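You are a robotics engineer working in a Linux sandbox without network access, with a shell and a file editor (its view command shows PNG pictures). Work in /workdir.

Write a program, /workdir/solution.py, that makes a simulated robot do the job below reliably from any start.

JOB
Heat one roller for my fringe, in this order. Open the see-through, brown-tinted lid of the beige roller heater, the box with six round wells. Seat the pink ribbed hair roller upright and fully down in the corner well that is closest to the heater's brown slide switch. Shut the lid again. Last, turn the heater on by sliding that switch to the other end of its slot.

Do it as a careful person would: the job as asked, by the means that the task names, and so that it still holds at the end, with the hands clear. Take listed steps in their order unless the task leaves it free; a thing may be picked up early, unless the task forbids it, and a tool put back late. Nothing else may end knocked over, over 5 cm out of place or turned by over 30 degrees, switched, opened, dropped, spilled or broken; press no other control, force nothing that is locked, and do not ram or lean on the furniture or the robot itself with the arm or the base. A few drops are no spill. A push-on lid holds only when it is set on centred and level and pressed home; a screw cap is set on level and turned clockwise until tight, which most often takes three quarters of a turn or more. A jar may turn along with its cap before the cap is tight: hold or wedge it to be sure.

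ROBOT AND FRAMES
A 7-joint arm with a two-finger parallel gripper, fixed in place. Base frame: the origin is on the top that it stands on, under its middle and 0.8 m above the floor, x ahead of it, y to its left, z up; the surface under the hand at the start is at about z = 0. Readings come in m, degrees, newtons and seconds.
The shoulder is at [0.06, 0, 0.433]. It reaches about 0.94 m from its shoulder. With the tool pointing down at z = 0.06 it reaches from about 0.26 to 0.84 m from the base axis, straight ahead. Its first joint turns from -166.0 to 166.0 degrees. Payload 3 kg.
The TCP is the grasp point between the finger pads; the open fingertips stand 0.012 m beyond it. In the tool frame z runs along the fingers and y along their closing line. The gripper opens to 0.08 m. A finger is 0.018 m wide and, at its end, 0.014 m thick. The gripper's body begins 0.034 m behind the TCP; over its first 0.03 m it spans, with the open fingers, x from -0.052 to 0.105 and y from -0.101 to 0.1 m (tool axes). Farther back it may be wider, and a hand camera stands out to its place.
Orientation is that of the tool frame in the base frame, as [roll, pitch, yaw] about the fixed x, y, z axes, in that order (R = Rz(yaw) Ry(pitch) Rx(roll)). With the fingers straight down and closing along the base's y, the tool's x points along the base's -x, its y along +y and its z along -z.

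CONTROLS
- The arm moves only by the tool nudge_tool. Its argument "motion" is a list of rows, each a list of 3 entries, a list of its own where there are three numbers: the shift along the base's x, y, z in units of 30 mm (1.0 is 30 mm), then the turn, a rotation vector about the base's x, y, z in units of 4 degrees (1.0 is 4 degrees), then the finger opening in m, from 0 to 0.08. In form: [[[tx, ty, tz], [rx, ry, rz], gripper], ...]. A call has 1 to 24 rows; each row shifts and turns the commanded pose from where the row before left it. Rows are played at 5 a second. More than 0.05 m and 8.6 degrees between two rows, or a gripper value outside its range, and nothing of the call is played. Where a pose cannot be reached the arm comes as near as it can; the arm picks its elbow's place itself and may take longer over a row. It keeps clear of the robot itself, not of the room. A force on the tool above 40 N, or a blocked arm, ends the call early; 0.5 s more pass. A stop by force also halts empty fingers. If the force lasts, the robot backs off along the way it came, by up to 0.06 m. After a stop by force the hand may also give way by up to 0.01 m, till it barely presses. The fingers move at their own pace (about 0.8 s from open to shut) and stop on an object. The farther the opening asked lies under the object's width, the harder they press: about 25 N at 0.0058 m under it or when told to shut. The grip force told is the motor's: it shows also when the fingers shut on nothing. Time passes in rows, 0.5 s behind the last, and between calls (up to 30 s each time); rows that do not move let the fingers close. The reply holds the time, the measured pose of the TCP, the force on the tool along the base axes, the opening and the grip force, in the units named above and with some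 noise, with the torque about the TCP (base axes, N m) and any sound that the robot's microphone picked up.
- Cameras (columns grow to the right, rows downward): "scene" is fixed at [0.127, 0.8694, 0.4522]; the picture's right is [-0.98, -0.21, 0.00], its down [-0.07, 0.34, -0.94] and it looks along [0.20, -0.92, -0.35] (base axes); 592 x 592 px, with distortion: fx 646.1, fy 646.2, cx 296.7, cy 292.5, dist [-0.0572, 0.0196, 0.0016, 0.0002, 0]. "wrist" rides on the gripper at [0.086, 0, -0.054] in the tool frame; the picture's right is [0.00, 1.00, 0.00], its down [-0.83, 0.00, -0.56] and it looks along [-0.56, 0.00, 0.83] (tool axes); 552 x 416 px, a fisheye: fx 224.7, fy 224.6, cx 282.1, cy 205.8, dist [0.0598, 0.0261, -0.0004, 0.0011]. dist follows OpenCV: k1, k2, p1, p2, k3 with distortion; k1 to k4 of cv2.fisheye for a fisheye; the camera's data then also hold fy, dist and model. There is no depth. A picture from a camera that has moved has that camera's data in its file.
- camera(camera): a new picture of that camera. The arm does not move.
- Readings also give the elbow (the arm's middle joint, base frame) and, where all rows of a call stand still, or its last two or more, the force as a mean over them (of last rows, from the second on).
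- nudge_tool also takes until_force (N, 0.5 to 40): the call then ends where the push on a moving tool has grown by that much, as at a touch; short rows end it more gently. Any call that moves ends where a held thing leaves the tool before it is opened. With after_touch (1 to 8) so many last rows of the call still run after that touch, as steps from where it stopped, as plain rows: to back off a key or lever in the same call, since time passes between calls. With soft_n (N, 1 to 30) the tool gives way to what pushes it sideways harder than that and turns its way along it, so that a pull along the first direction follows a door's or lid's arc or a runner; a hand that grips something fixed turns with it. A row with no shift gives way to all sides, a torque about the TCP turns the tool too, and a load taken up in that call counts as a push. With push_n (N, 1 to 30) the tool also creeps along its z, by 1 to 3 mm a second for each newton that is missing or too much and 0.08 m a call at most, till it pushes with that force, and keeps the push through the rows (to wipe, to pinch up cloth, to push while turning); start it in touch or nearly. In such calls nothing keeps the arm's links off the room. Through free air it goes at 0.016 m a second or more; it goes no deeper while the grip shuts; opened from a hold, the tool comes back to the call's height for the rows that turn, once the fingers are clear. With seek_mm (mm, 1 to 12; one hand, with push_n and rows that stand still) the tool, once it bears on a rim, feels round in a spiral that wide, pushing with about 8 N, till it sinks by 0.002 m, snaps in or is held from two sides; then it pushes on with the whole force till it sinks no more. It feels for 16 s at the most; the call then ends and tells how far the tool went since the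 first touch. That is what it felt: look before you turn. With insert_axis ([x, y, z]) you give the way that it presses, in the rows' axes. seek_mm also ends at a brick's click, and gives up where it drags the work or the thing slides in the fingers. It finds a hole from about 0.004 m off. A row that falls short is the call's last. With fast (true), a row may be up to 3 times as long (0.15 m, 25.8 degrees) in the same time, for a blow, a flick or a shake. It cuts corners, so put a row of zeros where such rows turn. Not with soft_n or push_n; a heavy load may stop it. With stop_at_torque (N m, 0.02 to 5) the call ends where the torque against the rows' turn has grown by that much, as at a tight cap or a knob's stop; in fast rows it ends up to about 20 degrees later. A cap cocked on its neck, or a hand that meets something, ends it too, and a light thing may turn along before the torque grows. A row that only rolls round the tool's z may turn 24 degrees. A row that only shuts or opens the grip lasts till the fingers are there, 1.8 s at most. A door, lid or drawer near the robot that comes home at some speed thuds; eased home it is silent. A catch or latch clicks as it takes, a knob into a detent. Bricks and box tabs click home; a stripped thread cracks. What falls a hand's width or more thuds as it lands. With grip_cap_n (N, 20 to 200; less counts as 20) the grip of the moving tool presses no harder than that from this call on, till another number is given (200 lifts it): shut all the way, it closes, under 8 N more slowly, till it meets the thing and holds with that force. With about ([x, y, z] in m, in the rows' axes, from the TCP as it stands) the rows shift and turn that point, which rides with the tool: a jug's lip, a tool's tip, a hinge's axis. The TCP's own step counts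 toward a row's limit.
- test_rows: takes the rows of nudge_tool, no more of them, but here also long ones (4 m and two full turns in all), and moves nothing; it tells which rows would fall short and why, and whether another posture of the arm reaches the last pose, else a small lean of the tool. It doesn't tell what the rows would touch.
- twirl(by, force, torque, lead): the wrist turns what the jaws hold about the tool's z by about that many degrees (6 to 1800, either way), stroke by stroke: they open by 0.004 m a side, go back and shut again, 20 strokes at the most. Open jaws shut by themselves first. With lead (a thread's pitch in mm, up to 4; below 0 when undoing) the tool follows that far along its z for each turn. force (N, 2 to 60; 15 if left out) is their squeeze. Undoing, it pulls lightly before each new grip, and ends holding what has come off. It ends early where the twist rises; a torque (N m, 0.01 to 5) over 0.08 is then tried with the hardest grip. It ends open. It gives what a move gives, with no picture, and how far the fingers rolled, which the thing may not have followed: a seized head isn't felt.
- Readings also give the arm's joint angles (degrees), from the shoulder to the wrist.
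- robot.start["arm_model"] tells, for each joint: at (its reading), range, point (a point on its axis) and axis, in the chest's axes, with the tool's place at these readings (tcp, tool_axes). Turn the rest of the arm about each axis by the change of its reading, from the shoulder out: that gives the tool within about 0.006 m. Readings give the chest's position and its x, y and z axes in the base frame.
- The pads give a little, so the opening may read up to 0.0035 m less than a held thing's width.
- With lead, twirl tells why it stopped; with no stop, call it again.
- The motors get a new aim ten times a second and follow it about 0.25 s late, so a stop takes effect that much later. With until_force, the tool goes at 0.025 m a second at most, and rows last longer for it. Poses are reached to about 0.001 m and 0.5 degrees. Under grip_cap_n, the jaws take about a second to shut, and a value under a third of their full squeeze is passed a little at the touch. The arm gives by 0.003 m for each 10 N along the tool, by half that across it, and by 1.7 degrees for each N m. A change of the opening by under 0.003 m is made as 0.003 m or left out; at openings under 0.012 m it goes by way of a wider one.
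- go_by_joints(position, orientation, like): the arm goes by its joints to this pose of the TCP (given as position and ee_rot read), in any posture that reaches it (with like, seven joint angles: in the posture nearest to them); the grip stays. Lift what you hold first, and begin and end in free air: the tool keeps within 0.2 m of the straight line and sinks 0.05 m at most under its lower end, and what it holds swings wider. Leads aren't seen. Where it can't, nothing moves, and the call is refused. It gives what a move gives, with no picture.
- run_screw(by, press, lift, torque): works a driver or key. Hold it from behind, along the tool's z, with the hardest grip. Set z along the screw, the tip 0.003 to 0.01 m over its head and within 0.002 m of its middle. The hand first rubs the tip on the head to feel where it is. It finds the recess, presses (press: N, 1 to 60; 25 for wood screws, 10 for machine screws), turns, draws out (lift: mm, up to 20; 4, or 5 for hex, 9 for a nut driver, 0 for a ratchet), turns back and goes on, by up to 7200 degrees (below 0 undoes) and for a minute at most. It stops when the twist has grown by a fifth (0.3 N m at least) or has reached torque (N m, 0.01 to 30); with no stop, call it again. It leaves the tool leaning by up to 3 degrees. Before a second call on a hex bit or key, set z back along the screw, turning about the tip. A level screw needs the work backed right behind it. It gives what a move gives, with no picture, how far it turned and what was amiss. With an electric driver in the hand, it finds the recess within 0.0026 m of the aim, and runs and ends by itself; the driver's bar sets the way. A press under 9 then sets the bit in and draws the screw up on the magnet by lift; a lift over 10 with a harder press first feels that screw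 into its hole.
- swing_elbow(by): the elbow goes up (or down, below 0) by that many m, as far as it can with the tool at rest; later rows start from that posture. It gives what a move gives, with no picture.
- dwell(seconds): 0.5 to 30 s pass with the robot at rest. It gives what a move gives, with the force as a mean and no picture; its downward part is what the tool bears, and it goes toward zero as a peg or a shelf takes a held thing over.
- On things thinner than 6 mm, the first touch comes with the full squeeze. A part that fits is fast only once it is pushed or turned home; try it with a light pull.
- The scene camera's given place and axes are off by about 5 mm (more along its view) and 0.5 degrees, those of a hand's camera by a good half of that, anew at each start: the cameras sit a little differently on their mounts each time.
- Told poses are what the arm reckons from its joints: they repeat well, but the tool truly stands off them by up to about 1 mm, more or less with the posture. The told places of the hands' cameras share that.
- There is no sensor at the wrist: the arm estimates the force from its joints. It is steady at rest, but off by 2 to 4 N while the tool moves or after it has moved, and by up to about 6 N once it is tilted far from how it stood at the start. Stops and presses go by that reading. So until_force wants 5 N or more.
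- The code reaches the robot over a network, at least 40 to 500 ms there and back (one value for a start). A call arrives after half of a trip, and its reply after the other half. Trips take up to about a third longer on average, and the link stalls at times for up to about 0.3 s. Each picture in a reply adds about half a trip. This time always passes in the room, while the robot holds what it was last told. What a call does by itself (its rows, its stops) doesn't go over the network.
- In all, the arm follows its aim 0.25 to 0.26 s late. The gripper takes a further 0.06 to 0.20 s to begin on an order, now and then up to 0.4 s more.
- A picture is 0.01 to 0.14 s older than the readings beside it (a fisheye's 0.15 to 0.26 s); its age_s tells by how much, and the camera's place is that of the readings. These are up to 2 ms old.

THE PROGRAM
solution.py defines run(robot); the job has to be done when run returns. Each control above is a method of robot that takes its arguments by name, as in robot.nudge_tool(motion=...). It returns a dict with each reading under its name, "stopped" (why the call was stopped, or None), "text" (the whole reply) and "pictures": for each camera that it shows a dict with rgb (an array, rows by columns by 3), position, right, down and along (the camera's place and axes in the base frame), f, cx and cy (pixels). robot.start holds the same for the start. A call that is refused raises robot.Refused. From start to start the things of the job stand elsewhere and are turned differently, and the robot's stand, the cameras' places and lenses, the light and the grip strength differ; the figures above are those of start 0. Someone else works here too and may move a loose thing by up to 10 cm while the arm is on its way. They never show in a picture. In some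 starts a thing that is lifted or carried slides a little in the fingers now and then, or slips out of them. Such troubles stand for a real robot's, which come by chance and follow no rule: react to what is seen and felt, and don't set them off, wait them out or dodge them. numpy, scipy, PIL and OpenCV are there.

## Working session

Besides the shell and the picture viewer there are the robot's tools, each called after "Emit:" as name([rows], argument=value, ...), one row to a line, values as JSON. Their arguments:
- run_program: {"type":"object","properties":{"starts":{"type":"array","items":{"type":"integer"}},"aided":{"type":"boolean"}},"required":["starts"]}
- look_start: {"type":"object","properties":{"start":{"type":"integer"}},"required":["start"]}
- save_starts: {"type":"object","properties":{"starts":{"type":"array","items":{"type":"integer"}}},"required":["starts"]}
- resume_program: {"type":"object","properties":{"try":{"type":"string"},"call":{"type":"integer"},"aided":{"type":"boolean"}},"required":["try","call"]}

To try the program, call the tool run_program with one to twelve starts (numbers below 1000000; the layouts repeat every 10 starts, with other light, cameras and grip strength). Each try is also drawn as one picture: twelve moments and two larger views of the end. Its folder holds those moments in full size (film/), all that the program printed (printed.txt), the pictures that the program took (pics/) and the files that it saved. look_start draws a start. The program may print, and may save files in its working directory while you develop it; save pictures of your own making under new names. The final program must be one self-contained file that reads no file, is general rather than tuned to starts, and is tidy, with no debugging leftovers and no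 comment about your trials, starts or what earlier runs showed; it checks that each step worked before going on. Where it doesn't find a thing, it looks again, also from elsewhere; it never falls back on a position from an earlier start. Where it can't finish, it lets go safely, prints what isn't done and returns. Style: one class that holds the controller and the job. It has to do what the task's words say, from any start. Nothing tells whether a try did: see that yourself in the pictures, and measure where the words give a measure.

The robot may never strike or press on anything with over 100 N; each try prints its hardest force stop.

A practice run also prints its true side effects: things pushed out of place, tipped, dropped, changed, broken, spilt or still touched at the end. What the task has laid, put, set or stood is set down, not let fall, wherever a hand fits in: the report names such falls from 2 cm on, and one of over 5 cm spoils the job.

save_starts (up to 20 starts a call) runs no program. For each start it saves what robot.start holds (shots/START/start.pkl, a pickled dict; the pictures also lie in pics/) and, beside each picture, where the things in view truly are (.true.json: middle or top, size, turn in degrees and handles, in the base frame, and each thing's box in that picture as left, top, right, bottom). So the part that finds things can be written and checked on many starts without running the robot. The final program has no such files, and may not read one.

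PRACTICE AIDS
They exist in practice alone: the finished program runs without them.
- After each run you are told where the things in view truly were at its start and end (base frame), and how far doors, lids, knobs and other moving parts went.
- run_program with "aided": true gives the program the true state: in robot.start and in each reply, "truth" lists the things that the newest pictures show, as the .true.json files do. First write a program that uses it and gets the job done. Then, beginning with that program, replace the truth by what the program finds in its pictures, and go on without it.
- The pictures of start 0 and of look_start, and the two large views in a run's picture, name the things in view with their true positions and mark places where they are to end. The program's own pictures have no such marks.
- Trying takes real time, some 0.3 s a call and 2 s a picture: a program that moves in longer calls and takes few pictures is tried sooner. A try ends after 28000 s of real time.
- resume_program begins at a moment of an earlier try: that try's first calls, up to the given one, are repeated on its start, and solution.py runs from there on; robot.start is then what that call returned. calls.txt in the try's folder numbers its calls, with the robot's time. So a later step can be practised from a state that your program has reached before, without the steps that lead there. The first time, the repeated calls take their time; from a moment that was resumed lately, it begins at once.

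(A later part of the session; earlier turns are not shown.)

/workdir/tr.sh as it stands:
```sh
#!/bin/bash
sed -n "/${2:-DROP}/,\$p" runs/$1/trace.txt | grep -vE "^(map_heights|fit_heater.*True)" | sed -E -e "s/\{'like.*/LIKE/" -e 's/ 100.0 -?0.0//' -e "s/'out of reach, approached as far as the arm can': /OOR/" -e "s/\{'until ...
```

```bash
cd /workdir && sed -n 860,1300p job.py
```

```text
    # ------------------------------------------------------------------ the lid

    def hand_on_tab(self, angle, back=0.0):
        """The pose that pinches the tab's ends, or one that is drawn back from it.

        The tab turns between the pads as the lid swings; the hand leans away from the wall.
        """
        tilt = np.interp(angle, (30, 75, LID_OPEN), (0, 18, 42))
        point = place(turned(X, -angle, HINGE), TAB_HOLD) + back * place(turned(X, tilt / 2), Z)
        return self.hand_at(point, tilt=tilt, own=PAD_PIVOT)

    def swing_lid(self, angles, rest_force, step=2.5, **options):
        """Lead the pinched tab through these angles, yielding to forces across its way.

        While the lid is steep the hand bears on it a little, so that the heater does not slide.
        """
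        for start, end in zip(angles, angles[1:]):
            spoke = self.heater[:3, :3] @ unit(place(turned(X, -start, HINGE), TAB_HOLD) - HINGE)
            sideways = self.heater[:3, 0]
            strain = self.force - rest_force - 6 * spoke * (35 < (start + end) / 2 < 92)
            give = 0.0002 * (strain @ spoke) * spoke + 0.00012 * (strain @ sideways) * sideways
            shares = np.linspace(0, 1, int(np.ceil(abs(end - start) / step)) + 1)
            way = [frame(give * share) @ self.hand_on_tab(start + (end - start) * share) for share in shares]
            if not self.play(way[0], way[1:], **options) or abs(self.width - 2 * TAB[1][0]) > 0.005:
                return False
        return True

    def lid_station(self):
        """The pose from which the heater and its lid are measured."""
        return self.hand_on_tab(self.lid_angle, 0.04) if self.lid_angle < 15 else self.hand_at((0, 0.06, 0.255))

    def look_at_lid(self):
        for _ in range(3):
            station = self.lid_station()
            self.rise(station[2, 3] - 0.03)
            self.travel(station)
            angle = self.measure_lid(self.track_heater())
            if angle is not None:
                self.lid_angle = min(angle, LID_OPEN)
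                return
            self.lid_angle = LID_OPEN if self.lid_angle < 15 else 0.0
            self.rise(CRUISE)
        raise RuntimeError("the lid could not be measured")

    def move_lid(self, goal):
        """Take the lid by its tab, swing it to the goal angle and let go of it."""
        start = self.lid_angle if self.lid_angle > 1.5 else 0
        hold = self.hand_on_tab(start)
        self.travel(self.hand_on_tab(start, 0.05), self.hand_on_tab(start, 0.024), step=0.015)
        self.move(hold, step=0.003, until_force=8)
        if np.linalg.norm(difference(self.tool, hold)[0]) < 0.004:
            if not self.state["stopped"]:
                self.trim(hold)
            rest_force = self.force
            self.set_jaws(0)
            if abs(self.width - 2 * TAB[1][0]) < 0.004:
                marks = [a for a in (6, 18, 30, 41, 52, 63, 74, 85, 93) if min(start, goal) + 2 < a < max(start, goal) - 2]
                marks = [start] + marks[::1 if goal > start else -1]
                if self.swing_lid(marks, rest_force):
                    self.swing_lid([marks[-1], goal - 1.5], rest_force, step=0.25, until_force=12)
                offset = place(inverse(self.heater), place(self.tool, PAD_PIVOT)) - HINGE
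                rest = TAB_HOLD - HINGE
                self.lid_angle = max(0.0, np.degrees(np.arctan2(offset[1], offset[2]) - np.arctan2(rest[1], rest[2])))
        self.set_jaws(0.062)
        back = self.hand_on_tab(self.lid_angle, 0.04) @ inverse(self.hand_on_tab(self.lid_angle))
        self.travel(back @ self.tool, step=0.01)

    def set_lid(self, goal, tolerance):
        """Swing the lid until it is seen to stand at the goal angle."""
        self.opening = 0.062
        for attempt in range(4):
            self.look_at_lid()
            if abs(self.lid_angle - goal) < tolerance:
                return
            if attempt < 3:
                arc = [self.hand_on_tab(angle) for angle in np.linspace(self.lid_angle, goal, 8)]
                self.limber(self.hand_on_tab(self.lid_angle, 0.05), *arc, self.hand_on_tab(goal, 0.04))
                self.move_lid(goal)
        raise RuntimeError(f"the lid stays at {self.lid_angle:.0f} degrees")

    def open_lid(self):
        self.set_lid(LID_OPEN, 15)

    def shut_lid(self):
        self.set_lid(0, 0.8)

    # ------------------------------------------------------------------ the roller

    @property
    def well(self):
        """The middle of the rim of the corner well that is closest to the switch."""
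        corners = WELLS[np.abs(WELLS[:, 0]) > 0.03]
        return corners[np.argmin(np.linalg.norm(corners - np.mean(KNOB, 0), axis=1))]

    def in_heater(self, pose):
        return place(inverse(self.heater), pose[:3, 3])

    def scan(self, near):
        """Views of the table from four sides of a place in the heater's frame, taken from over all things."""
        self.opening = WIDE
        self.rise(CRUISE)
        stations = []
        for x, y in ((0, 0.09), (0.1, 0), (0, -0.08), (-0.1, 0)):
            station = self.hand_at((near[0] + x, min(near[1] + y, 0.06), CRUISE))
            distance = np.linalg.norm(station[:2, 3])
            station[:2, 3] *= np.clip(distance, 0.38, 0.72) / distance
            stations.append(station)
        self.limber(*stations)
        views = []
        for station in stations:
            self.move(station)
            views.append(self.look())
        self.table_views += views
        return views

    def find_roller(self, near):
        """The roller's pose, measured from round about it; the search begins near a place."""
        places = [near, (-0.08, -0.18), (0.05, -0.02), (0.08, -0.28), (-0.24, -0.3), (-0.22, -0.04), (-0.1, -0.42), near]
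        while places:
            near = places.pop(0)
            middle = place(self.heater, (*near[:2], 0))
            views = self.scan(near)
            roller = self.locate_roller(views, middle)
            if roller is None:
                roller = self.locate_roller([self.look(), self.look("scene")] + views[1:3], middle)
            elif np.linalg.norm(self.in_heater(roller)[:2] - near[:2]) < 0.07 or not places:
                self.map_heights(roller)
                return roller
            if roller is not None and places:
                places = [self.in_heater(roller)] + places[:-1]
        raise RuntimeError("the roller was not found")

    def is_seated(self, roller):
        offset = self.in_heater(roller) - (*self.well[:2], WELL_FLOOR + ROLLER_HALF)
        return np.linalg.norm(offset[:2]) < 0.008 and abs(offset[2]) < 0.004 and slant(roller[:3, 2]) < 12

    def leaning_grip(self, roller):
        """The pose that takes a lying roller from its cap's side, so that the hand can stand it up."""
        pose = inverse(self.heater) @ roller
        centre, axis = pose[:3, 3], pose[:3, 2]
        return self.hand_at(centre + LEANING_HOLD * axis, tilt=min(0, 45 - np.degrees(np.arccos(axis[2]))),
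                            yaw=np.degrees(np.arctan2(-axis[0], axis[1])), own=(0.003, 0, 0.002))

    def grips(self, roller):
        """The ways to take the roller: the tool's pose and what speaks against it.

        Where a lying roller leaves no room for a leaning hand, it is taken from above, to be laid down elsewhere.
        """
        pose = inverse(self.heater) @ roller
        centre, axis = pose[:3, 3], pose[:3, 2]
        if slant(axis) < 15:
            return [(self.hand_at(centre + UPRIGHT_HOLD * Z, yaw=yaw), abs(yaw) / 2000) for yaw in range(-60, 226, 15)]
        yaw = np.degrees(np.arctan2(-axis[0], axis[1]))
        ways = [(self.hand_at(centre + 0.004 * Z, yaw=yaw + turn), 0.08) for turn in (0, 180)]
        ways += [(self.leaning_grip(roller), 0.0)] * bool(axis[2] > -0.25)
        return [(hand, against + abs(self.yaw_of(hand)) / 20000) for hand, against in ways]

    def way_down(self, hand):
        """The poses by which the hand comes down to a grip from over all things."""
        top = frame((CRUISE - hand[2, 3]) * Z)
        return [top @ self.hand_at(self.in_heater(hand), yaw=self.yaw_of(hand)), top @ hand, frame(0.055 * Z) @ hand]

    def choose_grip(self, roller):
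        """Set the jaws and the elbow for the least crowded grip that the arm can make, and give its pose."""
        options = [(*min((self.crowding(hand, opening) + against - opening, opening) for opening in (0.046, 0.06)), hand)
                   for hand, against in self.grips(roller)]
        for _, self.opening, hand in sorted(options, key=lambda option: option[0])[:6]:
            if self.limber(*self.way_down(hand), hand, least=2) and self.can_follow(*self.way_down(hand), hand):
                return hand
        raise RuntimeError("the roller is out of the hand's reach")

    def pick_roller(self, roller):
        """Take hold of the roller and lift it; gives its pose in the hand, or None."""
        hand = self.choose_grip(roller)
        self.travel(*self.way_down(hand))
        seen, share = self.fit_roller([self.look()], roller, (0.002, 0.002, 0.002, 0.03, 0.03))
        if share < GOOD_FIT or np.linalg.norm(seen[:3, 3] - roller[:3, 3]) > 0.008:
            return None
        hand = frame(seen[:3, 3] - roller[:3, 3]) @ hand
        self.trim(frame(0.055 * Z) @ hand)
        self.feel_down(hand, 0.004)
        if self.tool[2, 3] > hand[2, 3] + 0.005:
            return None
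        self.trim(hand)
        self.set_jaws(0, 40)
        self.taken_at = self.tool
        if self.holding and self.carry(frame(0.015 * Z) @ self.tool, step=0.005):
            held = self.roller_in_hand(self.look(), inverse(self.taken_at) @ seen)
            if held is not None:
                return held
        self.let_go()
        return None

    @property
    def holding(self):
        return self.opening == 0 and abs(self.width - 2 * ROLLER_RADIUS) < 0.006

    def carry(self, *poses, step=0.02):
        """Move with the roller; False if it has left the fingers."""
        for _ in range(3):
            self.move(*poses, step=step)
            if not self.holding or (self.state["stopped"] and self.dropped()):
                return False
            if np.linalg.norm(difference(self.tool, poses[-1])[0]) < 0.004:
                return True
            poses = poses[-1:]
        raise RuntimeError("the roller could not be carried to its place")

    def dropped(self):
        self.set_jaws(0, 40)
        return not self.holding

    def feel_down(self, goal, step):
        """Go down to the goal, or until something bears the hand."""
        for _ in range(4):
            height = self.tool[2, 3]
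            if self.move(goal, step=step, until_force=7) or height - self.tool[2, 3] < 0.0015:
                return

    def let_go(self):
        """Open the fingers; a held roller is first set down where it was taken."""
        if self.holding and self.taken_at is not None:
            if np.linalg.norm(difference(self.tool, self.taken_at)[0][:2]) > 0.01:
                self.move(frame(max(0.0, 0.145 - self.tool[2, 3]) * Z) @ self.tool, step=0.02)
            over = frame(max(0.0, self.tool[2, 3] - self.taken_at[2, 3]) * Z) @ self.taken_at
            self.move(over, step=0.02)
            self.feel_down(self.taken_at, 0.004)
        self.release()

    def release(self):
        self.set_jaws(min(WIDE, max(self.width, 2 * ROLLER_RADIUS) + 0.016))
        self.taken_at = None
        self.move(frame(0.045 * Z) @ self.tool, step=0.01)

    @staticmethod
    def lean_of(held):
        """How far the held roller's foot points from the fingers' direction toward the camera (degrees)."""
        return np.degrees(np.arctan2(-held[0, 2], -held[2, 2]))

    def hand_for_roller(self, held, foot):
        """The tool's pose that has the held roller upright with its foot at a point of the heater's frame."""
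        return self.hand_at(foot, tilt=self.lean_of(held), own=place(held, -ROLLER_HALF * Z))

    def lay_down(self, held):
        """Lay the held roller where a leaning hand has room to take it; gives that place."""
        lean = self.lean_of(held)

        def laying(x, y, yaw):
            return self.hand_at((x, y, ROLLER_RADIUS - 0.003), tilt=lean - 90 * np.sign(lean), yaw=yaw, own=held[:3, 3])

        def drawbacks(spot):
            roller = laying(*spot) @ held
            hand = self.leaning_grip(roller)
            ground = place(inverse(self.heater) @ roller, grid((-0.04, 0, 0.04), [0], (-0.04, 0, 0.04)))
            return (self.crowding(hand, WIDE) + self.crowding(laying(*spot), WIDE) + 20 * self.height_at(ground).sum()
                    + 0.3 * abs(np.linalg.norm(hand[:2, 3]) - 0.52) + 0.2 * np.hypot(spot[0], spot[1] + 0.15)
                    + abs((self.yaw_of(hand) + 70) % 180 - 90) / 2000 + abs(spot[2] - self.yaw_of(self.tool)) / 4000)

        spot = min(grid(np.arange(-0.18, 0.1, 0.03), np.arange(-0.33, -0.15, 0.03), range(-30, 211, 30)), key=drawbacks)
        hand = laying(*spot)
        lifted = frame(max(0.0, 0.11 - self.tool[2, 3]) * Z) @ self.tool
        over = frame((lifted[2, 3] - hand[2, 3]) * Z) @ hand
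        way = [frame(over[:3, 3] - lifted[:3, 3]) @ lifted, over, frame(0.012 * Z) @ hand]
        if self.carry(lifted):
            self.limber(*way, hand)
            if all(self.carry(pose) for pose in way):
                self.feel_down(hand, 0.002)
        self.release()
        return spot[:2]

    def bring_to_well(self, held):
        """Carry the roller low over the table to the heater's front, stand it up and bring it over its well."""
        foot = self.in_heater(self.tool @ held @ frame(-ROLLER_HALF * Z))
        height = BODY[1][2] + 0.03
        lifted = frame(max(0.0, height - foot[2]) * Z) @ self.tool
        front = np.array([np.clip(foot[0], -0.03, self.well[0]), np.clip(foot[1], -0.16, -0.06), height])
        shifted = frame(self.heater[:3, :3] @ (front - foot) * (1, 1, 0)) @ lifted
        way = [shifted, self.hand_for_roller(held, front), self.hand_for_roller(held, (*self.well[:2], height))]
        if self.lean_of(held) > 20:
            way.insert(1, self.hand_at((*front[:2], height + 0.055), yaw=self.yaw_of(self.tool)))
            way.insert(2, self.hand_at((*front[:2], height + 0.055)))
        if not self.carry(lifted):
            return False
        self.limber(*way, self.hand_for_roller(held, (*self.well[:2], WELL_FLOOR)))
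        return all(self.carry(pose) for pose in way)

    def aim_at_well(self, held, height):
        """Measure the roller in the hand and the heater, and set the foot at a height over the well."""
        view = self.look()
        held = self.roller_in_hand(view, held)
        if held is None:
            return None
        rims = np.concatenate([ring_edge(end * (ROLLER_HALF + 0.002) * Z, ROLLER_RADIUS + 0.002, 16) for end in (-1, 1)])
        self.mask_out(view, self.pixels(view, place(self.tool @ held, rims[:, 0])))
        self.track_heater(view)
        goal = self.hand_for_roller(held, self.well + height * Z)
        if not self.carry(frame(max(0.0, self.tool[2, 3] - goal[2, 3]) * Z) @ goal, goal, step=0.008):
            return None
        self.trim(goal)
        return held

    def insert_roller(self, held):
        """Lower the roller into its well, and let go of it only once it is well inside."""
        for offset in ((0, 0), (0, 0), (0, 0.002), (0, -0.002), (0.002, 0), (-0.002, 0)):
            for height in (0.014, 0.006):
                held = self.aim_at_well(held, height)
                if held is None:
                    return
            foot = np.add(self.well[:2], offset)
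            self.trim(self.hand_for_roller(held, (*foot, self.well[2] + 0.006)))
            self.feel_down(self.hand_for_roller(held, (*foot, WELL_FLOOR - 0.004)), 0.002)
            if not self.holding or self.in_heater(self.tool @ held @ frame(-ROLLER_HALF * Z))[2] < WELL_FLOOR + 0.011:
                self.release()
                return
            if not self.carry(frame(0.02 * Z) @ self.tool, step=0.008):
                return

    def seen_seated(self):
        """Look from above whether the roller stands on its well's floor."""
        self.rise(0.15)
        views = []
        for x in (0.06, -0.01):
            self.travel(self.hand_at((x, -0.035, 0.17)))
            views.append(self.look())
        self.track_heater(views[-1])
        pose, share = self.fit_roller(views, self.heater @ frame((*self.well[:2], WELL_FLOOR + ROLLER_HALF)), LOOSE)
        return share > GOOD_FIT and self.is_seated(pose)

    def seat_roller(self):
        near = (-0.1, -0.19)
        for _ in range(9):
            roller = self.find_roller(near)
            if self.is_seated(roller):
                return
            near = self.in_heater(roller)
            held = self.pick_roller(roller)
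            if held is None:
                continue
            if not -20 < self.lean_of(held) < 58:
                near = self.lay_down(held)
                continue
            if self.bring_to_well(held):
                self.insert_roller(held)
            near = self.in_heater(self.tool)
            if self.holding:
                near = self.in_heater(self.taken_at)
                self.let_go()
            elif np.linalg.norm(near[:2] - self.well[:2]) < 0.06 and self.seen_seated():
                return
        raise RuntimeError("the roller could not be seated")

    # ------------------------------------------------------------------ the switch

    def hand_on_knob(self, slide, clearance=0.0):
        point = np.mean(KNOB, 0) * (1, 1, 0) + (slide, 0, BODY[1][2] + 0.0052)
        return self.hand_at(point, tilt=12, own=(PAD_TIP + clearance) * Z)

    def slide_knob(self, slide, press):
        """Pinch the knob and slide it over, bearing down on it by press (m) so that the heater stays put."""
        self.travel(self.hand_on_knob(slide, 0.02), step=0.015)
        self.trim(self.hand_on_knob(slide, 0.02))
        if self.move(self.hand_on_knob(slide), step=0.002, until_force=7):
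            self.set_jaws(0, 30)
            if abs(self.width - (KNOB[1][0] - KNOB[0][0])) < 0.004:
                sense = np.sign(self.knob_goal - slide)
                start, end, eased = (self.hand_on_knob(s) for s in (slide, *(self.knob_goal + sense * np.array([0.0035, 0.0015]))))
                self.play(start, [frame(-press * Z) @ start])
                self.play(start, between(start, [end], 0.002))
                self.play(end, [frame(press * Z) @ eased])
        self.set_jaws(0.032)
        self.travel(self.tool @ frame(-0.03 * Z), step=0.01)

    def switch_on(self):
        """Slide the knob until it is seen at the end of its slot where it did not stand at first."""
        self.opening = 0.032
        self.rise(0.16)
        self.limber(self.hand_on_knob(0, 0.07), self.hand_on_knob(0), self.hand_on_knob(KNOB_TRAVEL))
        for attempt in range(4):
            self.travel(self.hand_on_knob(KNOB_TRAVEL / 2, 0.07 + 0.005 * attempt))
            slide = self.measure_knob(self.track_heater())
            if slide is None:
                continue
            if self.knob_goal is None:
                self.knob_goal = KNOB_TRAVEL if slide < KNOB_TRAVEL / 2 else 0.0
            if abs(slide - self.knob_goal) < max(0.0006, 0.0004 * attempt):
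                return
            self.slide_knob(np.clip(slide, 0, KNOB_TRAVEL), 0.0025 + 0.001 * attempt)
        raise RuntimeError("the switch was not seen at the other end of its slot")

    # ------------------------------------------------------------------ the job

    def back_off(self):
        """Let go of whatever the fingers hold, and rise clear of the work."""
        try:
            if self.holding and self.taken_at is not None:
                self.let_go()
            else:
                self.set_jaws(min(WIDE, self.width + 0.02))
                self.move(self.tool @ frame(-0.04 * Z), step=0.01)
            self.rise(CRUISE)
        except (RuntimeError, self.robot.Refused) as trouble:
            print(f"The hand could not be drawn clear: {trouble}.")

    def accomplish(self, step):
        """Do a step, beginning it anew if it fails; True if it is done."""
        for _ in range(3):
            try:
                step()
                return True
            except (RuntimeError, self.robot.Refused) as trouble:
                print(f"Trouble: {trouble}.")
                self.back_off()
        return False

    def finish(self):
        """See that the lid is still shut, and take the hand away."""
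        self.shut_lid()
        self.opening = WIDE
        self.travel(self.hand_at((0.02, -0.08, 0.22)))

    def run(self):
        steps = [("find the heater", self.find_heater), ("open the lid", self.open_lid),
                 ("seat the roller", self.seat_roller), ("shut the lid", self.shut_lid),
                 ("switch the heater on", self.switch_on), ("check the lid and withdraw", self.finish)]
        for index, (_, step) in enumerate(steps):
            if not self.accomplish(step):
                print(f"Not done: {', '.join(name for name, _ in steps[index:])}.")
                return
        print("Done: the roller is in its well, the lid is shut and the heater is on.")


def run(robot):
    RollerHeaterJob(robot).run()
```

```bash
cd /workdir && cp job.py solution.py && cp job.py job_v3.py && ./tr.sh 012_start25 'lay_down \[.*-0.24' 200 | head -60
```

```text
lay_down [-0.06 -0.24]
 #197 264s [-0.059 -0.24 0.275] F [-0. -0. -1.] w 0.08 0 q [-29 -26 97 139 42 44 -98] 
limber True
 #198 270s [-0.060 -0.157 0.274] F [ 0. -1. -0.] w 0.08 0 q [-31 -29 91 143 44 44 58] 
 #199 271s [-0.060 -0.15 0.274] F [ 1. -1. -1.] w 0.08 0 q [-32 -31 91 143 45 46 69] 
 #202 274s [ 0.040 -0.239 0.275] F [ 1. 1. -1.] w 0.08 0 q [ 4 -32 75 155 47 46 84] 
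 #205 276s [-0.060 -0.320 0.274] F [1. 1. 0.] w 0.08 0 q [-33 -26 109 132 36 45 95] 
 #208 279s [-0.160 -0.240 0.274] F [-0. -1. -2.] w 0.08 0 q [-57 -34 118 119 39 51 82] 
fit_roller ('c [0.240 0.441 0.014] ax [-0.714 0.7 0.004] errH [ 1.5 -1.9 -2.5] tilt 90', 0.93)
fit_roller ('c [0.240 0.441 0.014] ax [-0.714 0.7 0.005] errH [ 1.5 -1.9 -2.5] tilt 90', 0.93)
locate_roller c [0.240 0.441 0.014] ax [-0.714 0.7 0.005]
limber True
can_follow True
choose_grip (np.float64(179.965245452756), 45, 0.06, np.float64(0.00836401864523797))
 #212 288s [-0.064 -0.262 0.274] F [-1. 0. -1.] w 0.058 0 q [-64 -7 133 138 9 37 -59] 
 #213 292s [-0.057 -0.264 0.068] F [1. 1. 1.] w 0.058 0 q [-66 -52 148 115 -10 49 -41] 
fit_roller ('c [0.242 0.440 0.016] ax [-0.715 0.699 0.009] errH [ 0.2 -0.1 -0.9] tilt 90', 0.93)
 #216 294s [-0.057 -0.261 0.070] F [0. 0. 0.] w 0.058 0 q [-66 -52 147 116 -10 49 -41] 
 #217 295s [-0.056 -0.262 0.070] F [-0. 1. 0.] w 0.058 0 q [-66 -52 147 116 -10 49 -41] 
 #218 298s [-0.056 -0.262 0.014] F [-0. 1. 0.] w 0.058 0 q [-69 -60 151 111 -9 46 -40] 
 #219 299s [-0.056 -0.262 0.015] F [-1. 1. 1.] w 0.058 0 q [-69 -59 151 111 -9 46 -40] 
 #220 300s [-0.057 -0.261 0.014] F [0. 1. 1.] w 0.058 0 q [-69 -60 151 111 -9 46 -40] 
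 #221 301s [-0.057 -0.262 0.015 ] F [0. 1. 0.] w 0.032 40 q [-69 -60 151 111 -9 46 -40] 
 #222 302s [-0.058 -0.262 0.030] F [ 0. 2. -2.] w 0.032 40 q [-68 -57 150 112 -9 47 -40] 
fit_roller ('c [0.244 0.441 0.030] ax [-0.708 0.706 0.009] errH [-0.3 0. -0.6] tilt 90', 0.9)
fit_roller ('c [0.244 0.441 0.030] ax [-0.708 0.706 0.008] errH [-0.3 0. -0.5] tilt 90', 0.9)
roller_in_hand c [0.016 0.000 0.014] ax [-0.707 -0.009 -0.707]
pick_roller c [0.016 0.000 0.014] ax [-0.707 -0.009 -0.707]
 #225 305s [-0.057 -0.261 0.085] F [ 1. 1. -2.] w 0.032 40 q [-65 -50 146 117 -10 50 -42] 
 #226 307s [-0.057 -0.262 0.085] F [ 0. 0. -0.] w 0.032 40 q [-51 -59 134 117 10 50 -55] LIKE
 REFUSED go_by_joints it found no way there; nothing moved
limber True
 #228 308s [-0.030 -0.216 0.085] F [-1. 1. -0.] w 0.032 40 q [-51 -54 134 127 6 42 -54] 
 #229 310s [-0.030 -0.159 0.141] F [-1. -1. 0.] w 0.032 40 q [ -92 -21 157 148 32 15 -100] 
 #230 316s [-0.030 -0.159 0.141] F [ 0. -1. -1.] w 0.032 39 q [-55 -37 125 143 68 32 42] 
 #231 317s [-0.030 -0.159 0.142] F [-1. -0. -0.] w 0.032 40 q [-53 -39 123 143 69 34 55] 
 #232 320s [-0.029 -0.158 0.141] F [-0. 1. -1.] w 0.032 40 q [-49 -44 126 140 5 35 118] {OOR"row 7 (row 7: the arm would meet the robot's body; short by 0.0 m and 6.0 degrees)"} 
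LOWMARGIN 1
 #233 320s [-0.022 -0.147 0.141 ] F [-0. 0. -0.] w 0.032 40 q [-48 -44 125 142 5 34 118] {OOR"row 1 (row 1: the arm would meet the robot's body; short by 0.006 m and 0.0 degrees)"} 
LOWMARGIN 1
 #234 321s [-0.022 -0.147 0.140] F [ 0. 1. -0.] w 0.032 40 q [-48 -44 125 142 5 34 118] {OOR"row 1 (row 1: the arm would meet the robot's body; short by 0.011 m and 0.0 degrees)", 'stops so far': 1, '
 #235 322s [-0.022 -0.147 0.140] F [-0. 0. -0.] w 0.032 40 q [-48 -44 125 142 5 34 118] {'stops so far': 1} 
LOWMARGIN 1
 #236 323s [-0.013 -0.131 0.141 ] F [ 1. 2. -1.] w 0.032 40 q [-48 -43 124 144 4 32 118] {OOR"row 2 (row 2: the arm would meet the robot's body; short by 0.008 m and 0.0 degrees)", 'stops so far': 2, 
 #237 324s [-0.013 -0.131 0.141 ] F [ 1. 2. -1.] w 0.032 40 q [-48 -43 124 144 4 32 118] {'stops so far': 2} 
LOWMARGIN 1
 #238 325s [-0.012 -0.131 0.143] F [ 0. 1. -0.] w 0.032 40 q [-48 -43 124 144 4 32 118] {'stops so far': 2} 
LOWMARGIN -24
LOWMARGIN 1
 #239 326s [-0.012 -0.131 0.143] F [0. 1. 0.] w 0.08 0 q [-48 -43 124 144 4 32 118] {OOR"row 1 (row 1: the arm would meet the robot's body; short by 0.026 m and 0.0 degrees)", 'stops so far': 2} 
LOWMARGIN 1
 #240 327s [-0.012 -0.131 0.143] F [0. 1. 0.] w 0.08 0 q [-48 -43 124 144 4 32 118] {OOR"row 1 (row 1: the arm would meet the robot's body; short by 0.026 m and 0.0 degrees)", 'stops so far': 2} 
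 #241 328s [-0.012 -0.131 0.143] F [0. 1. 0.] w 0.08 0 q [-48 -43 124 144 4 32 118] {'stops so far': 2} 
LOWMARGIN -1
 #242 329s [-0.012 -0.131 0.143] F [0. 1. 0.] w 0.08 0 q [-48 -43 124 144 4 32 118] {OOR"row 1 (row 1: the arm would meet the robot's body; short by 0.01 m and 0.0 degrees)", 'stops so far': 2} 
LOWMARGIN 1
 #243 330s [-0.012 -0.131 0.143] F [0. 1. 0.] w 0.08 0 q [-48 -43 124 144 4 32 118] {OOR"row 1 (row 1: the arm would meet the robot's body; short by 0.026 m and 0.0 degrees)", 'stops so far': 2} 
LOWMARGIN 1
 #244 330s [-0.012 -0.131 0.143] F [0. 1. 0.] w 0.08 0 q [-48 -43 124 144 4 32 118] {OOR"row 1 (row 1: the arm would meet the robot's body; short by 0.026 m and 0.0 degrees)", 'stops so far': 2} 
LOWMARGIN 1
```

Emit:
run_program(starts=[100,101,102])

```text
start 100: the program ran to its end; ended at 205 s after 141 calls; force stops 0; side effects: none; picture: runs/013_start100/film.png
truly, at the start (base frame, m): roller heater lid middle [0.425, 0.183, 0.097], turned to -0.0 degrees (shut 0.0, open 100.0); pink hair roller middle [0.341, 0.398, 0.035], turned -92.0 degrees; roller heater switch middle [0.326, 0.206, 0.062], slid to 0.0 (shut 0.0, open 0.018); toothbrush head middle [0.508, 0.418, 0.193], turned -135.0 degrees; toothbrush button middle [0.498, 0.428, 0.104], slid to -0.0 (shut 0.0, open 0.002); hot roller heater middle [0.412, 0.196, 0.028], turned -135.0 degrees; electric toothbrush middle [0.509, 0.417, 0.084], turned -135.0 degrees; toothbrush charger plug middle [0.58, 0.054, 0.24], turned -135.0 degrees; lid middle [0.424, 0.46, 0.048], turned -125.0 degrees; hot roller heater plug middle [0.546, 0.02, 0.24], turned -135.0 degrees; body butter jar middle [0.424, 0.46, 0.025], turned -125.0 degrees; hand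 mirror middle [0.206, 0.218, 0.006], turned -93.0 degrees; hot roller heater cord middle [0.421, 0.039, 0.031]; small spray bottle trigger middle [0.328, -0.089, 0.18], turned to -0.0 degrees (shut 0.0, open 20.0)
truly, at the end (base frame, m): roller heater lid middle [0.423, 0.181, 0.097], turned to -0.0 degrees (shut 0.0, open 100.0); pink hair roller middle [0.357, 0.159, 0.065], turned -120.0 degrees; roller heater switch middle [0.311, 0.191, 0.062], slid to 0.018 (shut 0.0, open 0.018); hot roller heater middle [0.41, 0.195, 0.028], turned -135.0 degrees; toothbrush head middle [0.508, 0.418, 0.193], turned -135.0 degrees; hand mirror middle [0.206, 0.218, 0.006], turned -93.0 degrees; toothbrush button middle [0.498, 0.428, 0.104], slid to -0.0 (shut 0.0, open 0.002); hot roller heater cord middle [0.421, 0.039, 0.031]; electric toothbrush middle [0.509, 0.417, 0.084], turned -135.0 degrees; hot roller heater plug middle [0.546, 0.02, 0.24], turned -135.0 degrees; lid middle [0.424, 0.46, 0.048], turned -125.0 degrees; toothbrush charger plug middle [0.58, 0.054, 0.24], turned -135.0 degrees; body butter jar middle [0.424, 0.46, 0.025], turned -125.0 degrees; toothbrush charger cord middle [0.665, 0.269, 0.025]; small spray bottle middle [0.315, -0.117, 0.112], turned -115.0 degrees; toothbrush charger middle [0.65, 0.354, 0.017], turned -135.0 degrees
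truly, parts that move: roller heater lid turns from 0 (shut) to 100 (open) degrees: -0 at the start, -0 to 100 on the way, -0 at the end; roller heater switch slides from 0 (shut) to 18 (open) mm: 0 at the start, 0 to 18 on the way, 18 at the end; toothbrush button slides from 0 (shut) to 2 (open) mm: -0 at the start, -0 to -0 on the way, -0 at the end; small spray bottle trigger turns from 0 (shut) to 20 (open) degrees: -0 at the start, -0 to -0 on the way, -0 at the end; top right drawer slides from 0 (shut) to 410 (open) mm: 0 at the start, 0 to 0 on the way, 0 at the end; cleaner start key slides from 0 (shut) to 2 (open) mm: -0 at the start, -0 to -0 on the way, -0 at the end; jewelry cleaner lid turns from 0 (shut) to 104 (open) degrees: -0 at the start, -0 to -0 on the way, -0 at the end
Done: the roller is in its well, the lid is shut and the heater is on.

start 101: the program ran to its end; ended at 204 s after 146 calls; force stops 0; side effects: none; picture: runs/013_start101/film.png
truly, at the start (base frame, m): roller heater lid middle [0.425, 0.183, 0.097], turned to -0.0 degrees (shut 0.0, open 100.0); pink hair roller middle [0.373, 0.367, 0.035], turned 137.0 degrees; roller heater switch middle [0.326, 0.206, 0.062], slid to 0.0 (shut 0.0, open 0.018); hot roller heater plug middle [0.546, 0.02, 0.24], turned -135.0 degrees; toothbrush charger plug middle [0.58, 0.054, 0.24], turned -135.0 degrees; small spray bottle trigger middle [0.328, -0.089, 0.18], turned to -0.0 degrees (shut 0.0, open 20.0); hot roller heater cord middle [0.421, 0.039, 0.031]; hot roller heater middle [0.412, 0.196, 0.028], turned -135.0 degrees; toothbrush head middle [0.508, 0.418, 0.193], turned -135.0 degrees; toothbrush button middle [0.498, 0.428, 0.104],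 slid to -0.0 (shut 0.0, open 0.002); small spray bottle middle [0.315, -0.117, 0.112], turned -115.0 degrees; electric toothbrush middle [0.509, 0.417, 0.084], turned -135.0 degrees; toothbrush charger cord middle [0.665, 0.269, 0.025]; hand mirror middle [0.206, 0.218, 0.006], turned -93.0 degrees; toothbrush charger middle [0.65, 0.354, 0.017], turned -135.0 degrees; lid middle [0.424, 0.46, 0.048], turned -125.0 degrees
truly, at the end (base frame, m): roller heater lid middle [0.424, 0.182, 0.097], turned to -0.0 degrees (shut 0.0, open 100.0); pink hair roller middle [0.359, 0.16, 0.065], turned 151.0 degrees; front right roller well top [0.359, 0.159, 0.03], turned -135.0 degrees; roller heater switch middle [0.312, 0.192, 0.062], slid to 0.018 (shut 0.0, open 0.018); hot roller heater middle [0.411, 0.195, 0.028], turned -135.0 degrees; toothbrush head middle [0.508, 0.418, 0.193], turned -135.0 degrees; hand mirror middle [0.206, 0.218, 0.006], turned -93.0 degrees; toothbrush button middle [0.498, 0.428, 0.104], slid to -0.0 (shut 0.0, open 0.002); hot roller heater cord middle [0.421, 0.039, 0.031]; electric toothbrush middle [0.509, 0.417, 0.084], turned -135.0 degrees; lid middle [0.424, 0.46, 0.048], turned -125.0 degrees; hot roller heater plug middle [0.546, 0.02, 0.24], turned -135.0 degrees; toothbrush charger plug middle [0.58, 0.054, 0.24], turned -135.0 degrees; body butter jar middle [0.424, 0.46, 0.025], turned -125.0 degrees; small spray bottle trigger middle [0.328, -0.089, 0.18], turned to -0.0 degrees (shut 0.0, open 20.0); toothbrush charger cord middle [0.665, 0.269, 0.025]
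truly, parts that move: roller heater lid turns from 0 (shut) to 100 (open) degrees: -0 at the start, -0 to 100 on the way, -0 at the end; roller heater switch slides from 0 (shut) to 18 (open) mm: 0 at the start, 0 to 18 on the way, 18 at the end; small spray bottle trigger turns from 0 (shut) to 20 (open) degrees: -0 at the start, -0 to -0 on the way, -0 at the end; toothbrush button slides from 0 (shut) to 2 (open) mm: -0 at the start, -0 to -0 on the way, -0 at the end; cleaner start key slides from 0 (shut) to 2 (open) mm: -0 at the start, -0 to -0 on the way, -0 at the end; jewelry cleaner lid turns from 0 (shut) to 104 (open) degrees: -0 at the start, -0 to -0 on the way, -0 at the end
Done: the roller is in its well, the lid is shut and the heater is on.

start 102: the program ran to its end; ended at 226 s after 140 calls; force stops 0; side effects: none; picture: runs/013_start102/film.png
truly, at the start (base frame, m): roller heater lid middle [0.39, 0.218, 0.097], turned to -0.0 degrees (shut 0.0, open 100.0); pink hair roller middle [0.295, 0.383, 0.035], turned -81.0 degrees; front right roller well top [0.325, 0.196, 0.03], turned -135.0 degrees; roller heater switch middle [0.291, 0.241, 0.062], slid to 0.0 (shut 0.0, open 0.018); hot roller heater plug middle [0.51, 0.056, 0.24], turned -135.0 degrees; toothbrush charger plug middle [0.544, 0.089, 0.24], turned -135.0 degrees; small spray bottle trigger middle [0.292, -0.053, 0.18], turned to -0.0 degrees (shut 0.0, open 20.0); hot roller heater cord middle [0.386, 0.074, 0.031]; small spray bottle middle [0.279, -0.081, 0.112], turned -115.0 degrees; hot roller heater middle [0.376, 0.232, 0.028], turned -135.0 degrees; toothbrush head middle [0.473, 0.454, 0.193], turned -135.0 degrees; hand mirror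 middle [0.171, 0.253, 0.006], turned -93.0 degrees
truly, at the end (base frame, m): roller heater lid middle [0.389, 0.217, 0.097], turned to -0.0 degrees (shut 0.0, open 100.0); pink hair roller middle [0.324, 0.195, 0.065], turned -82.0 degrees; roller heater switch middle [0.277, 0.228, 0.062], slid to 0.018 (shut 0.0, open 0.018); hot roller heater middle [0.376, 0.231, 0.028], turned -135.0 degrees; toothbrush head middle [0.473, 0.454, 0.193], turned -135.0 degrees; hand mirror middle [0.171, 0.253, 0.006], turned -93.0 degrees; toothbrush button middle [0.463, 0.463, 0.104], slid to -0.0 (shut 0.0, open 0.002); hot roller heater cord middle [0.385, 0.074, 0.031]; electric toothbrush middle [0.474, 0.453, 0.084], turned -135.0 degrees; hot roller heater plug middle [0.51, 0.056, 0.24], turned -135.0 degrees; lid middle [0.389, 0.495, 0.048], turned -125.0 degrees; toothbrush charger plug middle [0.544, 0.089, 0.24], turned -135.0 degrees; body butter jar middle [0.389, 0.495, 0.025], turned -125.0 degrees; toothbrush charger cord middle [0.629, 0.304, 0.025]; small spray bottle middle [0.279, -0.081, 0.112], turned -115.0 degrees; toothbrush charger middle [0.615, 0.389, 0.017], turned -135.0 degrees
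truly, parts that move: roller heater lid turns from 0 (shut) to 100 (open) degrees: -0 at the start, -0 to 100 on the way, -0 at the end; roller heater switch slides from 0 (shut) to 18 (open) mm: 0 at the start, 0 to 18 on the way, 18 at the end; small spray bottle trigger turns from 0 (shut) to 20 (open) degrees: -0 at the start, -0 to -0 on the way, -0 at the end; toothbrush button slides from 0 (shut) to 2 (open) mm: -0 at the start, -0 to -0 on the way, -0 at the end; cleaner start key slides from 0 (shut) to 2 (open) mm: -0 at the start, -0 to -0 on the way, -0 at the end; jewelry cleaner lid turns from 0 (shut) to 104 (open) degrees: -0 at the start, -0 to -0 on the way, -0 at the end
Done: the roller is in its well, the lid is shut and the heater is on.
```

```bash
cd /workdir && cat lg.py t11.py tr.sh an.py && ./tr.sh 012_start25 'DROP' 170 | head -90
```

```text
import pickle,sys,numpy as np
from job import *
np.set_printoptions(precision=4,suppress=True,linewidth=200)
def load(r): return pickle.load(open(r+'/log.pkl','rb'))
def T(o): return {t['name']:t for t in o.get('truth') or []}
def job(L,i=None):
    j=RollerHeaterJob(SimpleNamespace(start=L[0][2])); return j
def view(j,L,i):
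    j.state=[l[2] for l in L[:i+1] if isinstance(l[2],dict) and 'gripper_width' in l[2]][-1]; p=list(L[i][2]['pictures'].values())[-1]; v=j.view_of(p); v.rgb=p['rgb']; return v
from lg import *
import re
def setup(d):
    L=load(d); j=job(L); tr=open(d+'/trace.txt').read()
    m=re.findall(r'survey \[.*?\] \(array\((\[.*?\])\), array\((\[.*?\])\)',tr)[-1]; j.mount=frame(eval(m[0]),eval(m[1]))
    c=T(L[-1][2]).get('hot roller heater') or [T(l[2])['hot roller heater'] for l in L if isinstance(l[2],dict) and 'hot roller heater' in T(l[2])][0]
    j.heater=frame((*c['centre'][:2],0))@turned(Z,-135); return L,j
def cap(j,view,pose):
    eye=inverse(j.to_camera(view)@pose)[:3,3]; across=unit(np.cross(Z,eye))
    r,t=grid((-0.0162,-0.0152,0.0152,0.0162),np.linspace(0.022,0.03,9)).T[...,None]
    out=[]
    for e in (1,-1):
        px=j.pixels(view,place(pose,r*across+e*t*Z))
        out.append(sample(view.pink,px).mean() if sample(view.clear,px).min()>0.99 else np.nan)
    return out[0]-out[1]
if __name__=='__main__':
    L,j=setup('runs/011_start24')
    for idx,c,ax in (((85,88,91,94,98),(0.2969,0.3688,0.0155),(-0.7,0.711,0)),((122,125,128,131),(0.1121,0.4968,0.015),(0.966,-0.258,0))):
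        V=[view(j,L,i) for i in idx]
        for flip in (0,180):
            p,sh=j.fit_roller(V[:4],along(c,ax)@turned(X,flip),LOOSE)
            print(p[:3,2],round(sh,2),np.array([cap(j,v,p) for v in V]))
#!/bin/bash
sed -n "/${2:-DROP}/,\$p" runs/$1/trace.txt | grep -vE "^(map_heights|fit_heater.*True)" | sed -E -e "s/\{'like.*/LIKE/" -e 's/ 100.0 -?0.0//' -e "s/'out of reach, approached as far as the arm can': /OOR/" -e "s/\{'until_force.*changed by.*/TOUCH/" -e "s/\{'(grip_cap_n|until_force)': [0-9]+\}//" -e 's/ \[[0-9.]+s\]//' -e 's/ +/ /g' -e 's/([0-9]\.[0-9]{3})[0-9]/\1/g' | cut -c1-${3:-150}
import sys,glob,re,pickle,numpy as np
np.set_printoptions(precision=3,suppress=True,linewidth=200)
for d in sorted(glob.glob('runs/'+sys.argv[1]+'*')):
    try: L=open(d+'/trace.txt').read().split('\n')
    except FileNotFoundError: continue
    print('==',d, open(d+'/printed.txt').read().strip()[-150:])
    fmax=0;out=[]
    for l in L:
        m=re.match(r'\s+#(\d+) (\d+)s (\[.*?\]) F \[(.*?)\] w (\S+)',l)
        if m:
            f=np.linalg.norm([float(x) for x in m[4].split()]); fmax=max(fmax,f)
            tags=[]
            if 'heard' in l: tags.append(re.search(r"'heard': '(.*?)'",l)[1])
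            s=re.search(r"'(stopped in row \d+|[a-z ]*short[a-z \d]*)': (.{0,45})",l)
            if s: tags.append(s[2][1:22] if 'force on the tool' in s[2] else s[1]+s[2])
            if f>16: tags.append(f'F{f:.0f}')
            if tags: out.append(f"#{m[1]} z{m[3].strip('[]').split()[2]} "+','.join(tags).replace('the force on the tool','touch'))
        elif 'REFUSED' in l or 'LOWM' in l or 'DROP' in l or 'choose_grip' in l or 'False' in l or ' None' in l.split('err')[0][:40]: out.append(l[:90])
    print('  ',' | '.join(out))
    sh=[float(l.rsplit(',',1)[1].strip(' )')) for l in L if l.startswith('fit_roller')]
    print('   shares',sh,'Fmax',round(fmax))
    print('   held',[re.sub(r'\s+',' ',l.split('] ',1)[1]) for l in L if l.startswith('roller_in_hand')])
    print('   lid',[re.sub(r'np.float64\((-?\d+\.\d)\d*(e-\d+)?\)',r'\1',l.split('] ',1)[1]) for l in L if l.startswith('measure_lid')],'knob',[re.sub(r'np.float64\((-?\d+\.\d{4})\d*\)',r'\1',l.split('] ',1)[1]) for l in L if l.startswith('measure_knob')])
    try:
        Lg=pickle.load(open(d+'/log.pkl','rb'))
    except Exception: continue
    last={};ev=[]
    for i,(n,k,o) in enumerate(Lg):
        if not isinstance(o,dict): continue
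        for t in o.get('truth') or []:
            if t['name'] in('pink hair roller','hot roller heater') and 'centre' in t:
                c=np.array(t['centre']); held=o.get('gripper_force',None)
                p=last.get(t['name'])
                near='position' in o and np.linalg.norm(c-o['position'])<0.045
                if p is not None and np.linalg.norm(c-p[0])>0.004 and not near and not p[1] and n!='camera': ev.append(f"#{i} {t['name'][-6:]} {p[0]}->{c} tilt {t.get('tilt')}")
                if n!='camera' or p is None: last[t['name']]=(c,near)
    if ev: print('   moved',ev)
DROP at carry 5
 #88 117s [-0.019 -0.143 0.131] F [ 0. -1. -1.] w 0.031 40 q [ 72 20 -10 151 25 10 82] 
 #89 118s [-0.019 -0.143 0.131] F [ 0. -1. -1.] w 0.049 0 q [ 72 20 -10 151 25 10 82] 
 #90 120s [-0.019 -0.143 0.131] F [ 0. -1. -1.] w 0.0 30 q [ 72 20 -10 151 25 10 82] 
 #91 121s [-0.019 -0.143 0.275] F [-0. 0. -2.] w 0.08 0 q [ 80 -8 -24 153 -4 33 104] 
 #92 124s [-0.019 -0.143 0.275] F [ 0. -0. 1.] w 0.08 0 q [ 26 -8 31 153 9 34 94] LIKE
 #93 126s [-0.019 -0.143 0.275] F [ 0. -1. -0.] w 0.08 0 q [ -3 -14 63 153 24 36 84] LIKE
 REFUSED go_by_joints it found no way there; nothing moved
limber True
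 #95 128s [-0.019 -0.053 0.275] F [ 0. -1. -0.] w 0.08 0 q [ -8 -13 55 154 20 35 74] 
 #98 130s [ 0.050 -0.146 0.274] F [0. 1. 1.] w 0.08 0 q [ 12 -28 55 163 36 40 78] 
 #101 132s [-0.019 -0.224 0.275] F [-0. 1. -1.] w 0.08 0 q [ -8 -13 77 148 21 37 96] 
 #104 135s [-0.119 -0.144 0.275] F [ 2. -2. -2.] w 0.08 0 q [-58 -20 113 134 28 42 79] 
fit_roller ('c [0.26 0.386 0.012] ax [ 0.491 -0.82 0.295] errH [ 0.6 0.6 -4.4] tilt 90', 0.66)
fit_roller ('c [0.26 0.386 0.013] ax [-0.48 0.84 -0.255] errH [ 0.4 0.4 -3.9] tilt 90', 0.68)
locate_roller c [0.26 0.386 0.013] ax [-0.48 0.84 -0.255]
 #107 140s [-0.119 -0.144 0.274] F [-0. 1. 1.] w 0.08 0 q [-48 -35 102 132 47 50 67] LIKE
limber True
can_follow True
choose_grip (np.float64(-15.85423538176924), 0, 0.06, np.float64(0.1439701327053148))
 #109 143s [-0.030 -0.191 0.071] F [ 1. -1. 0.] w 0.060 0 q [-66 -44 141 136 77 27 69] 
fit_roller ('c [0.258 0.387 0.015] ax [-0.543 0.84 0.01 ] errH [ 0.4 -1.2 -1.6] tilt 90', 0.97)
 #112 145s [-0.030 -0.193 0.075 ] F [ 2. -0. -0.] w 0.060 0 q [-66 -44 142 136 76 26 70] 
 #113 146s [-0.029 -0.193 0.073] F [ 1. -0. 0.] w 0.060 0 q [-66 -44 142 136 76 26 70] 
 #114 149s [-0.030 -0.194 0.019] F [0. 0. 1.] w 0.060 0 q [-68 -54 145 130 87 28 63] 
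 #115 150s [-0.030 -0.194 0.019] F [ 1. -0. 0.] w 0.060 0 q [-68 -54 145 130 87 28 63] 
 #116 151s [-0.030 -0.192 0.020] F [ 1. -1. 0.] w 0.060 0 q [-68 -54 145 130 87 28 63] 
 #117 152s [-0.030 -0.192 0.020] F [ 2. -1. 1.] w 0.032 39 q [-68 -54 145 130 87 28 63] 
 #118 153s [-0.030 -0.192 0.034] F [ 1. 0. -1.] w 0.032 40 q [-67 -52 143 132 85 28 64] 
fit_roller ('c [0.258 0.387 0.029] ax [-0.539 0.842 0.008] errH [ 0.6 -1. -1.6] tilt 90', 0.98)
fit_roller ('c [0.258 0.387 0.029] ax [-0.539 0.842 0.007] errH [ 0.6 -1. -1.6] tilt 90', 0.98)
roller_in_hand c [ 0.000 -0.000 0.005] ax [ 0.999 -0.053 -0.006]
pick_roller c [ 0.000 -0.000 0.005] ax [ 0.999 -0.053 -0.006]
 #121 157s [-0.029 -0.192 0.110] F [-1. -0. -2.] w 0.032 39 q [-59 -40 133 140 72 30 73] 
limber True
 #122 159s [-0.060 -0.27 0.110] F [1. 1. 0.] w 0.031 40 q [-56 -45 134 130 66 34 86] 
 #123 160s [-0.060 -0.270 0.109] F [ 1. -1. -1.] w 0.031 40 q [-57 -44 135 130 64 33 72] 
 #124 162s [-0.059 -0.269 0.029] F [ 2. 0. -0.] w 0.031 40 q [-65 -54 145 123 75 28 64] 
 #125 163s [-0.060 -0.27 0.019] F [1. 1. 2.] w 0.031 39 q [-66 -56 146 122 76 28 64] 
 #126 165s [-0.060 -0.269 0.018] F [ 0. 0. -0.] w 0.048 0 q [-66 -56 146 122 76 28 64] 
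 #127 166s [-0.060 -0.269 0.064 ] F [ 0. 0. -1.] w 0.048 0 q [-62 -50 141 126 71 31 67] 
lay_down [-0.06 -0.27]
 #128 168s [-0.06 -0.269 0.275 ] F [ 0. 1. -0.] w 0.08 0 q [-31 -24 102 137 36 43 90] 
limber True
 #129 170s [-0.060 -0.179 0.275] F [ 0. -0. 0.] w 0.08 0 q [-30 -20 93 143 32 41 81] 
 #132 172s [ 0.040 -0.270 0.274] F [-1. 0. 0.] w 0.08 0 q [ 5 -29 77 152 43 44 90] 
 #135 175s [-0.060 -0.350 0.275 ] F [ 0. 0. -0.] w 0.08 0 q [-36 -26 114 129 34 46 99] 
 #138 178s [-0.16 -0.270 0.274] F [1. 0. 0.] w 0.08 0 q [-57 -33 120 118 38 51 86] 
fit_roller ('c [0.222 0.459 0.014] ax [-0.738 0.675 0.02 ] errH [ 1. -0.8 -2.9] tilt 90', 0.89)
fit_roller ('c [0.222 0.459 0.014] ax [-0.738 0.675 0.02 ] errH [ 1. -0.8 -2.9] tilt 90', 0.89)
locate_roller c [0.222 0.459 0.014] ax [-0.738 0.675 0.02 ]
limber True
can_follow True
choose_grip (np.float64(181.960676366456), 44, 0.06, np.float64(0.009640813577064))
 #142 187s [-0.070 -0.285 0.275] F [ 0. -1. -0.] w 0.058 0 q [-65 -10 137 135 10 38 -48] 
 #143 191s [-0.055 -0.287 0.068] F [ 0. -0. 0.] w 0.058 0 q [-63 -53 147 114 -8 49 -43] 
fit_roller ('c [0.223 0.460 0.016 ] ax [-0.736 0.676 0.007] errH [ 81.1 -74.6 -1. ] tilt 90', 0.28)
pick_roller None
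 #146 194s [-0.055 -0.288 0.274] F [-0. 1. -2.] w 0.08 0 q [-52 -26 134 120 -19 68 -46] 
limber True
 #147 200s [-0.056 -0.198 0.275 ] F [ 2. -2. -0.] w 0.08 0 q [-45 -26 102 133 41 63 45] 
 #148 202s [-0.056 -0.179 0.275 ] F [ 1. 0. -1.] w 0.08 0 q [-29 -28 92 143 43 45 74] 
 #151 204s [ 0.044 -0.270 0.274] F [1. 0. 1.] w 0.08 0 q [ 5 -31 77 153 45 45 89] 
 #154 207s [-0.056 -0.350 0.274] F [ 2. -1. -0.] w 0.08 0 q [-35 -26 113 130 34 46 99] 
 #157 210s [-0.156 -0.269 0.274] F [ 1. -0. -0.] w 0.08 0 q [-57 -33 120 118 38 50 86] 
fit_roller ('c [0.331 0.467 0.014] ax [-0.291 -0.956 0.031] errH [ 0.7 -2.1 -2.4] tilt 90', 0.83)
fit_roller ('c [0.331 0.467 0.014] ax [ 0.301 0.954 -0.022] errH [ 0.6 -2.2 -2.2] tilt 90', 0.8)
locate_roller c [0.331 0.467 0.014] ax [ 0.301 0.954 -0.022]
limber True
 #160 214s [-0.137 -0.107 0.275] F [ 0. -2. -0.] w 0.08 0 q [-62 -26 112 130 34 45 71] 
 #163 217s [-0.037 -0.198 0.275] F [-1. 1. -1.] w 0.08 0 q [-20 -20 86 146 33 40 84] 
 #166 220s [-0.137 -0.277 0.274] F [ 1. 1. -1.] w 0.08 0 q [-52 -32 117 121 38 50 87] 
 #169 222s [-0.237 -0.197 0.275] F [ 3. -1. 0.] w 0.08 0 q [-73 -42 123 104 42 58 77] 
fit_roller ('c [0.331 0.466 0.015] ax [0.278 0.96 0.045] errH [ 0.8 -1.8 -1.3] tilt 90', 0.84)
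fit_roller ('c [0.331 0.466 0.015] ax [0.278 0.96 0.045] errH [ 0.8 -1.8 -1.3] tilt 90', 0.84)
locate_roller c [0.331 0.466 0.015] ax [0.278 0.96 0.045]
limber False
 #172 227s [-0.237 -0.197 0.274] F [-0. 1. -2.] w 0.08 0 q [-66 -53 111 103 55 66 70] LIKE
 #173 228s [-0.237 -0.197 0.275] F [-0. 0. -2.] w 0.08 0 q [-65 -56 109 103 58 68 69] LIKE
limber True
can_follow True
choose_grip (np.float64(118.2672909225033), 0, 0.046, np.float64(0.596756438584157))
 #175 234s [-0.137 -0.197 0.102] F [ 1. -1. 0.] w 0.045 0 q [-72 -49 136 121 61 36 -54] 
 #176 234s [-0.138 -0.197 0.075] F [ 0. -0. 2.] w 0.045 0 q [-74 -52 139 119 64 35 -56] 
fit_roller ('c [0.332 0.464 0.017 ] ax [ 0.279 0.959 -0.049] errH [ 1.5 0.6 -0. ] tilt 90', 0.94)
 #179 236s [-0.136 -0.194 0.076] F [ 1. -0. 0.] w 0.045 0 q [-74 -52 139 119 65 35 -56] 
 #180 240s [-0.136 -0.194 0.029] F [ 1. 0. -1.] w 0.045 0 q [-78 -58 144 115 69 32 -58] TOUCH
 #181 241s [-0.135 -0.195 0.021] F [-0. -1. -0.] w 0.045 0 q [-79 -59 145 114 69 32 -59] 
 #182 242s [-0.137 -0.194 0.020] F [ 1. -1. -0.] w 0.045 0 q [-79 -59 145 114 69 32 -59] 
 #183 242s [-0.136 -0.195 0.020] F [ 1. -1. 0.] w 0.045 0 q [-79 -59 145 114 69 32 -58] 
```

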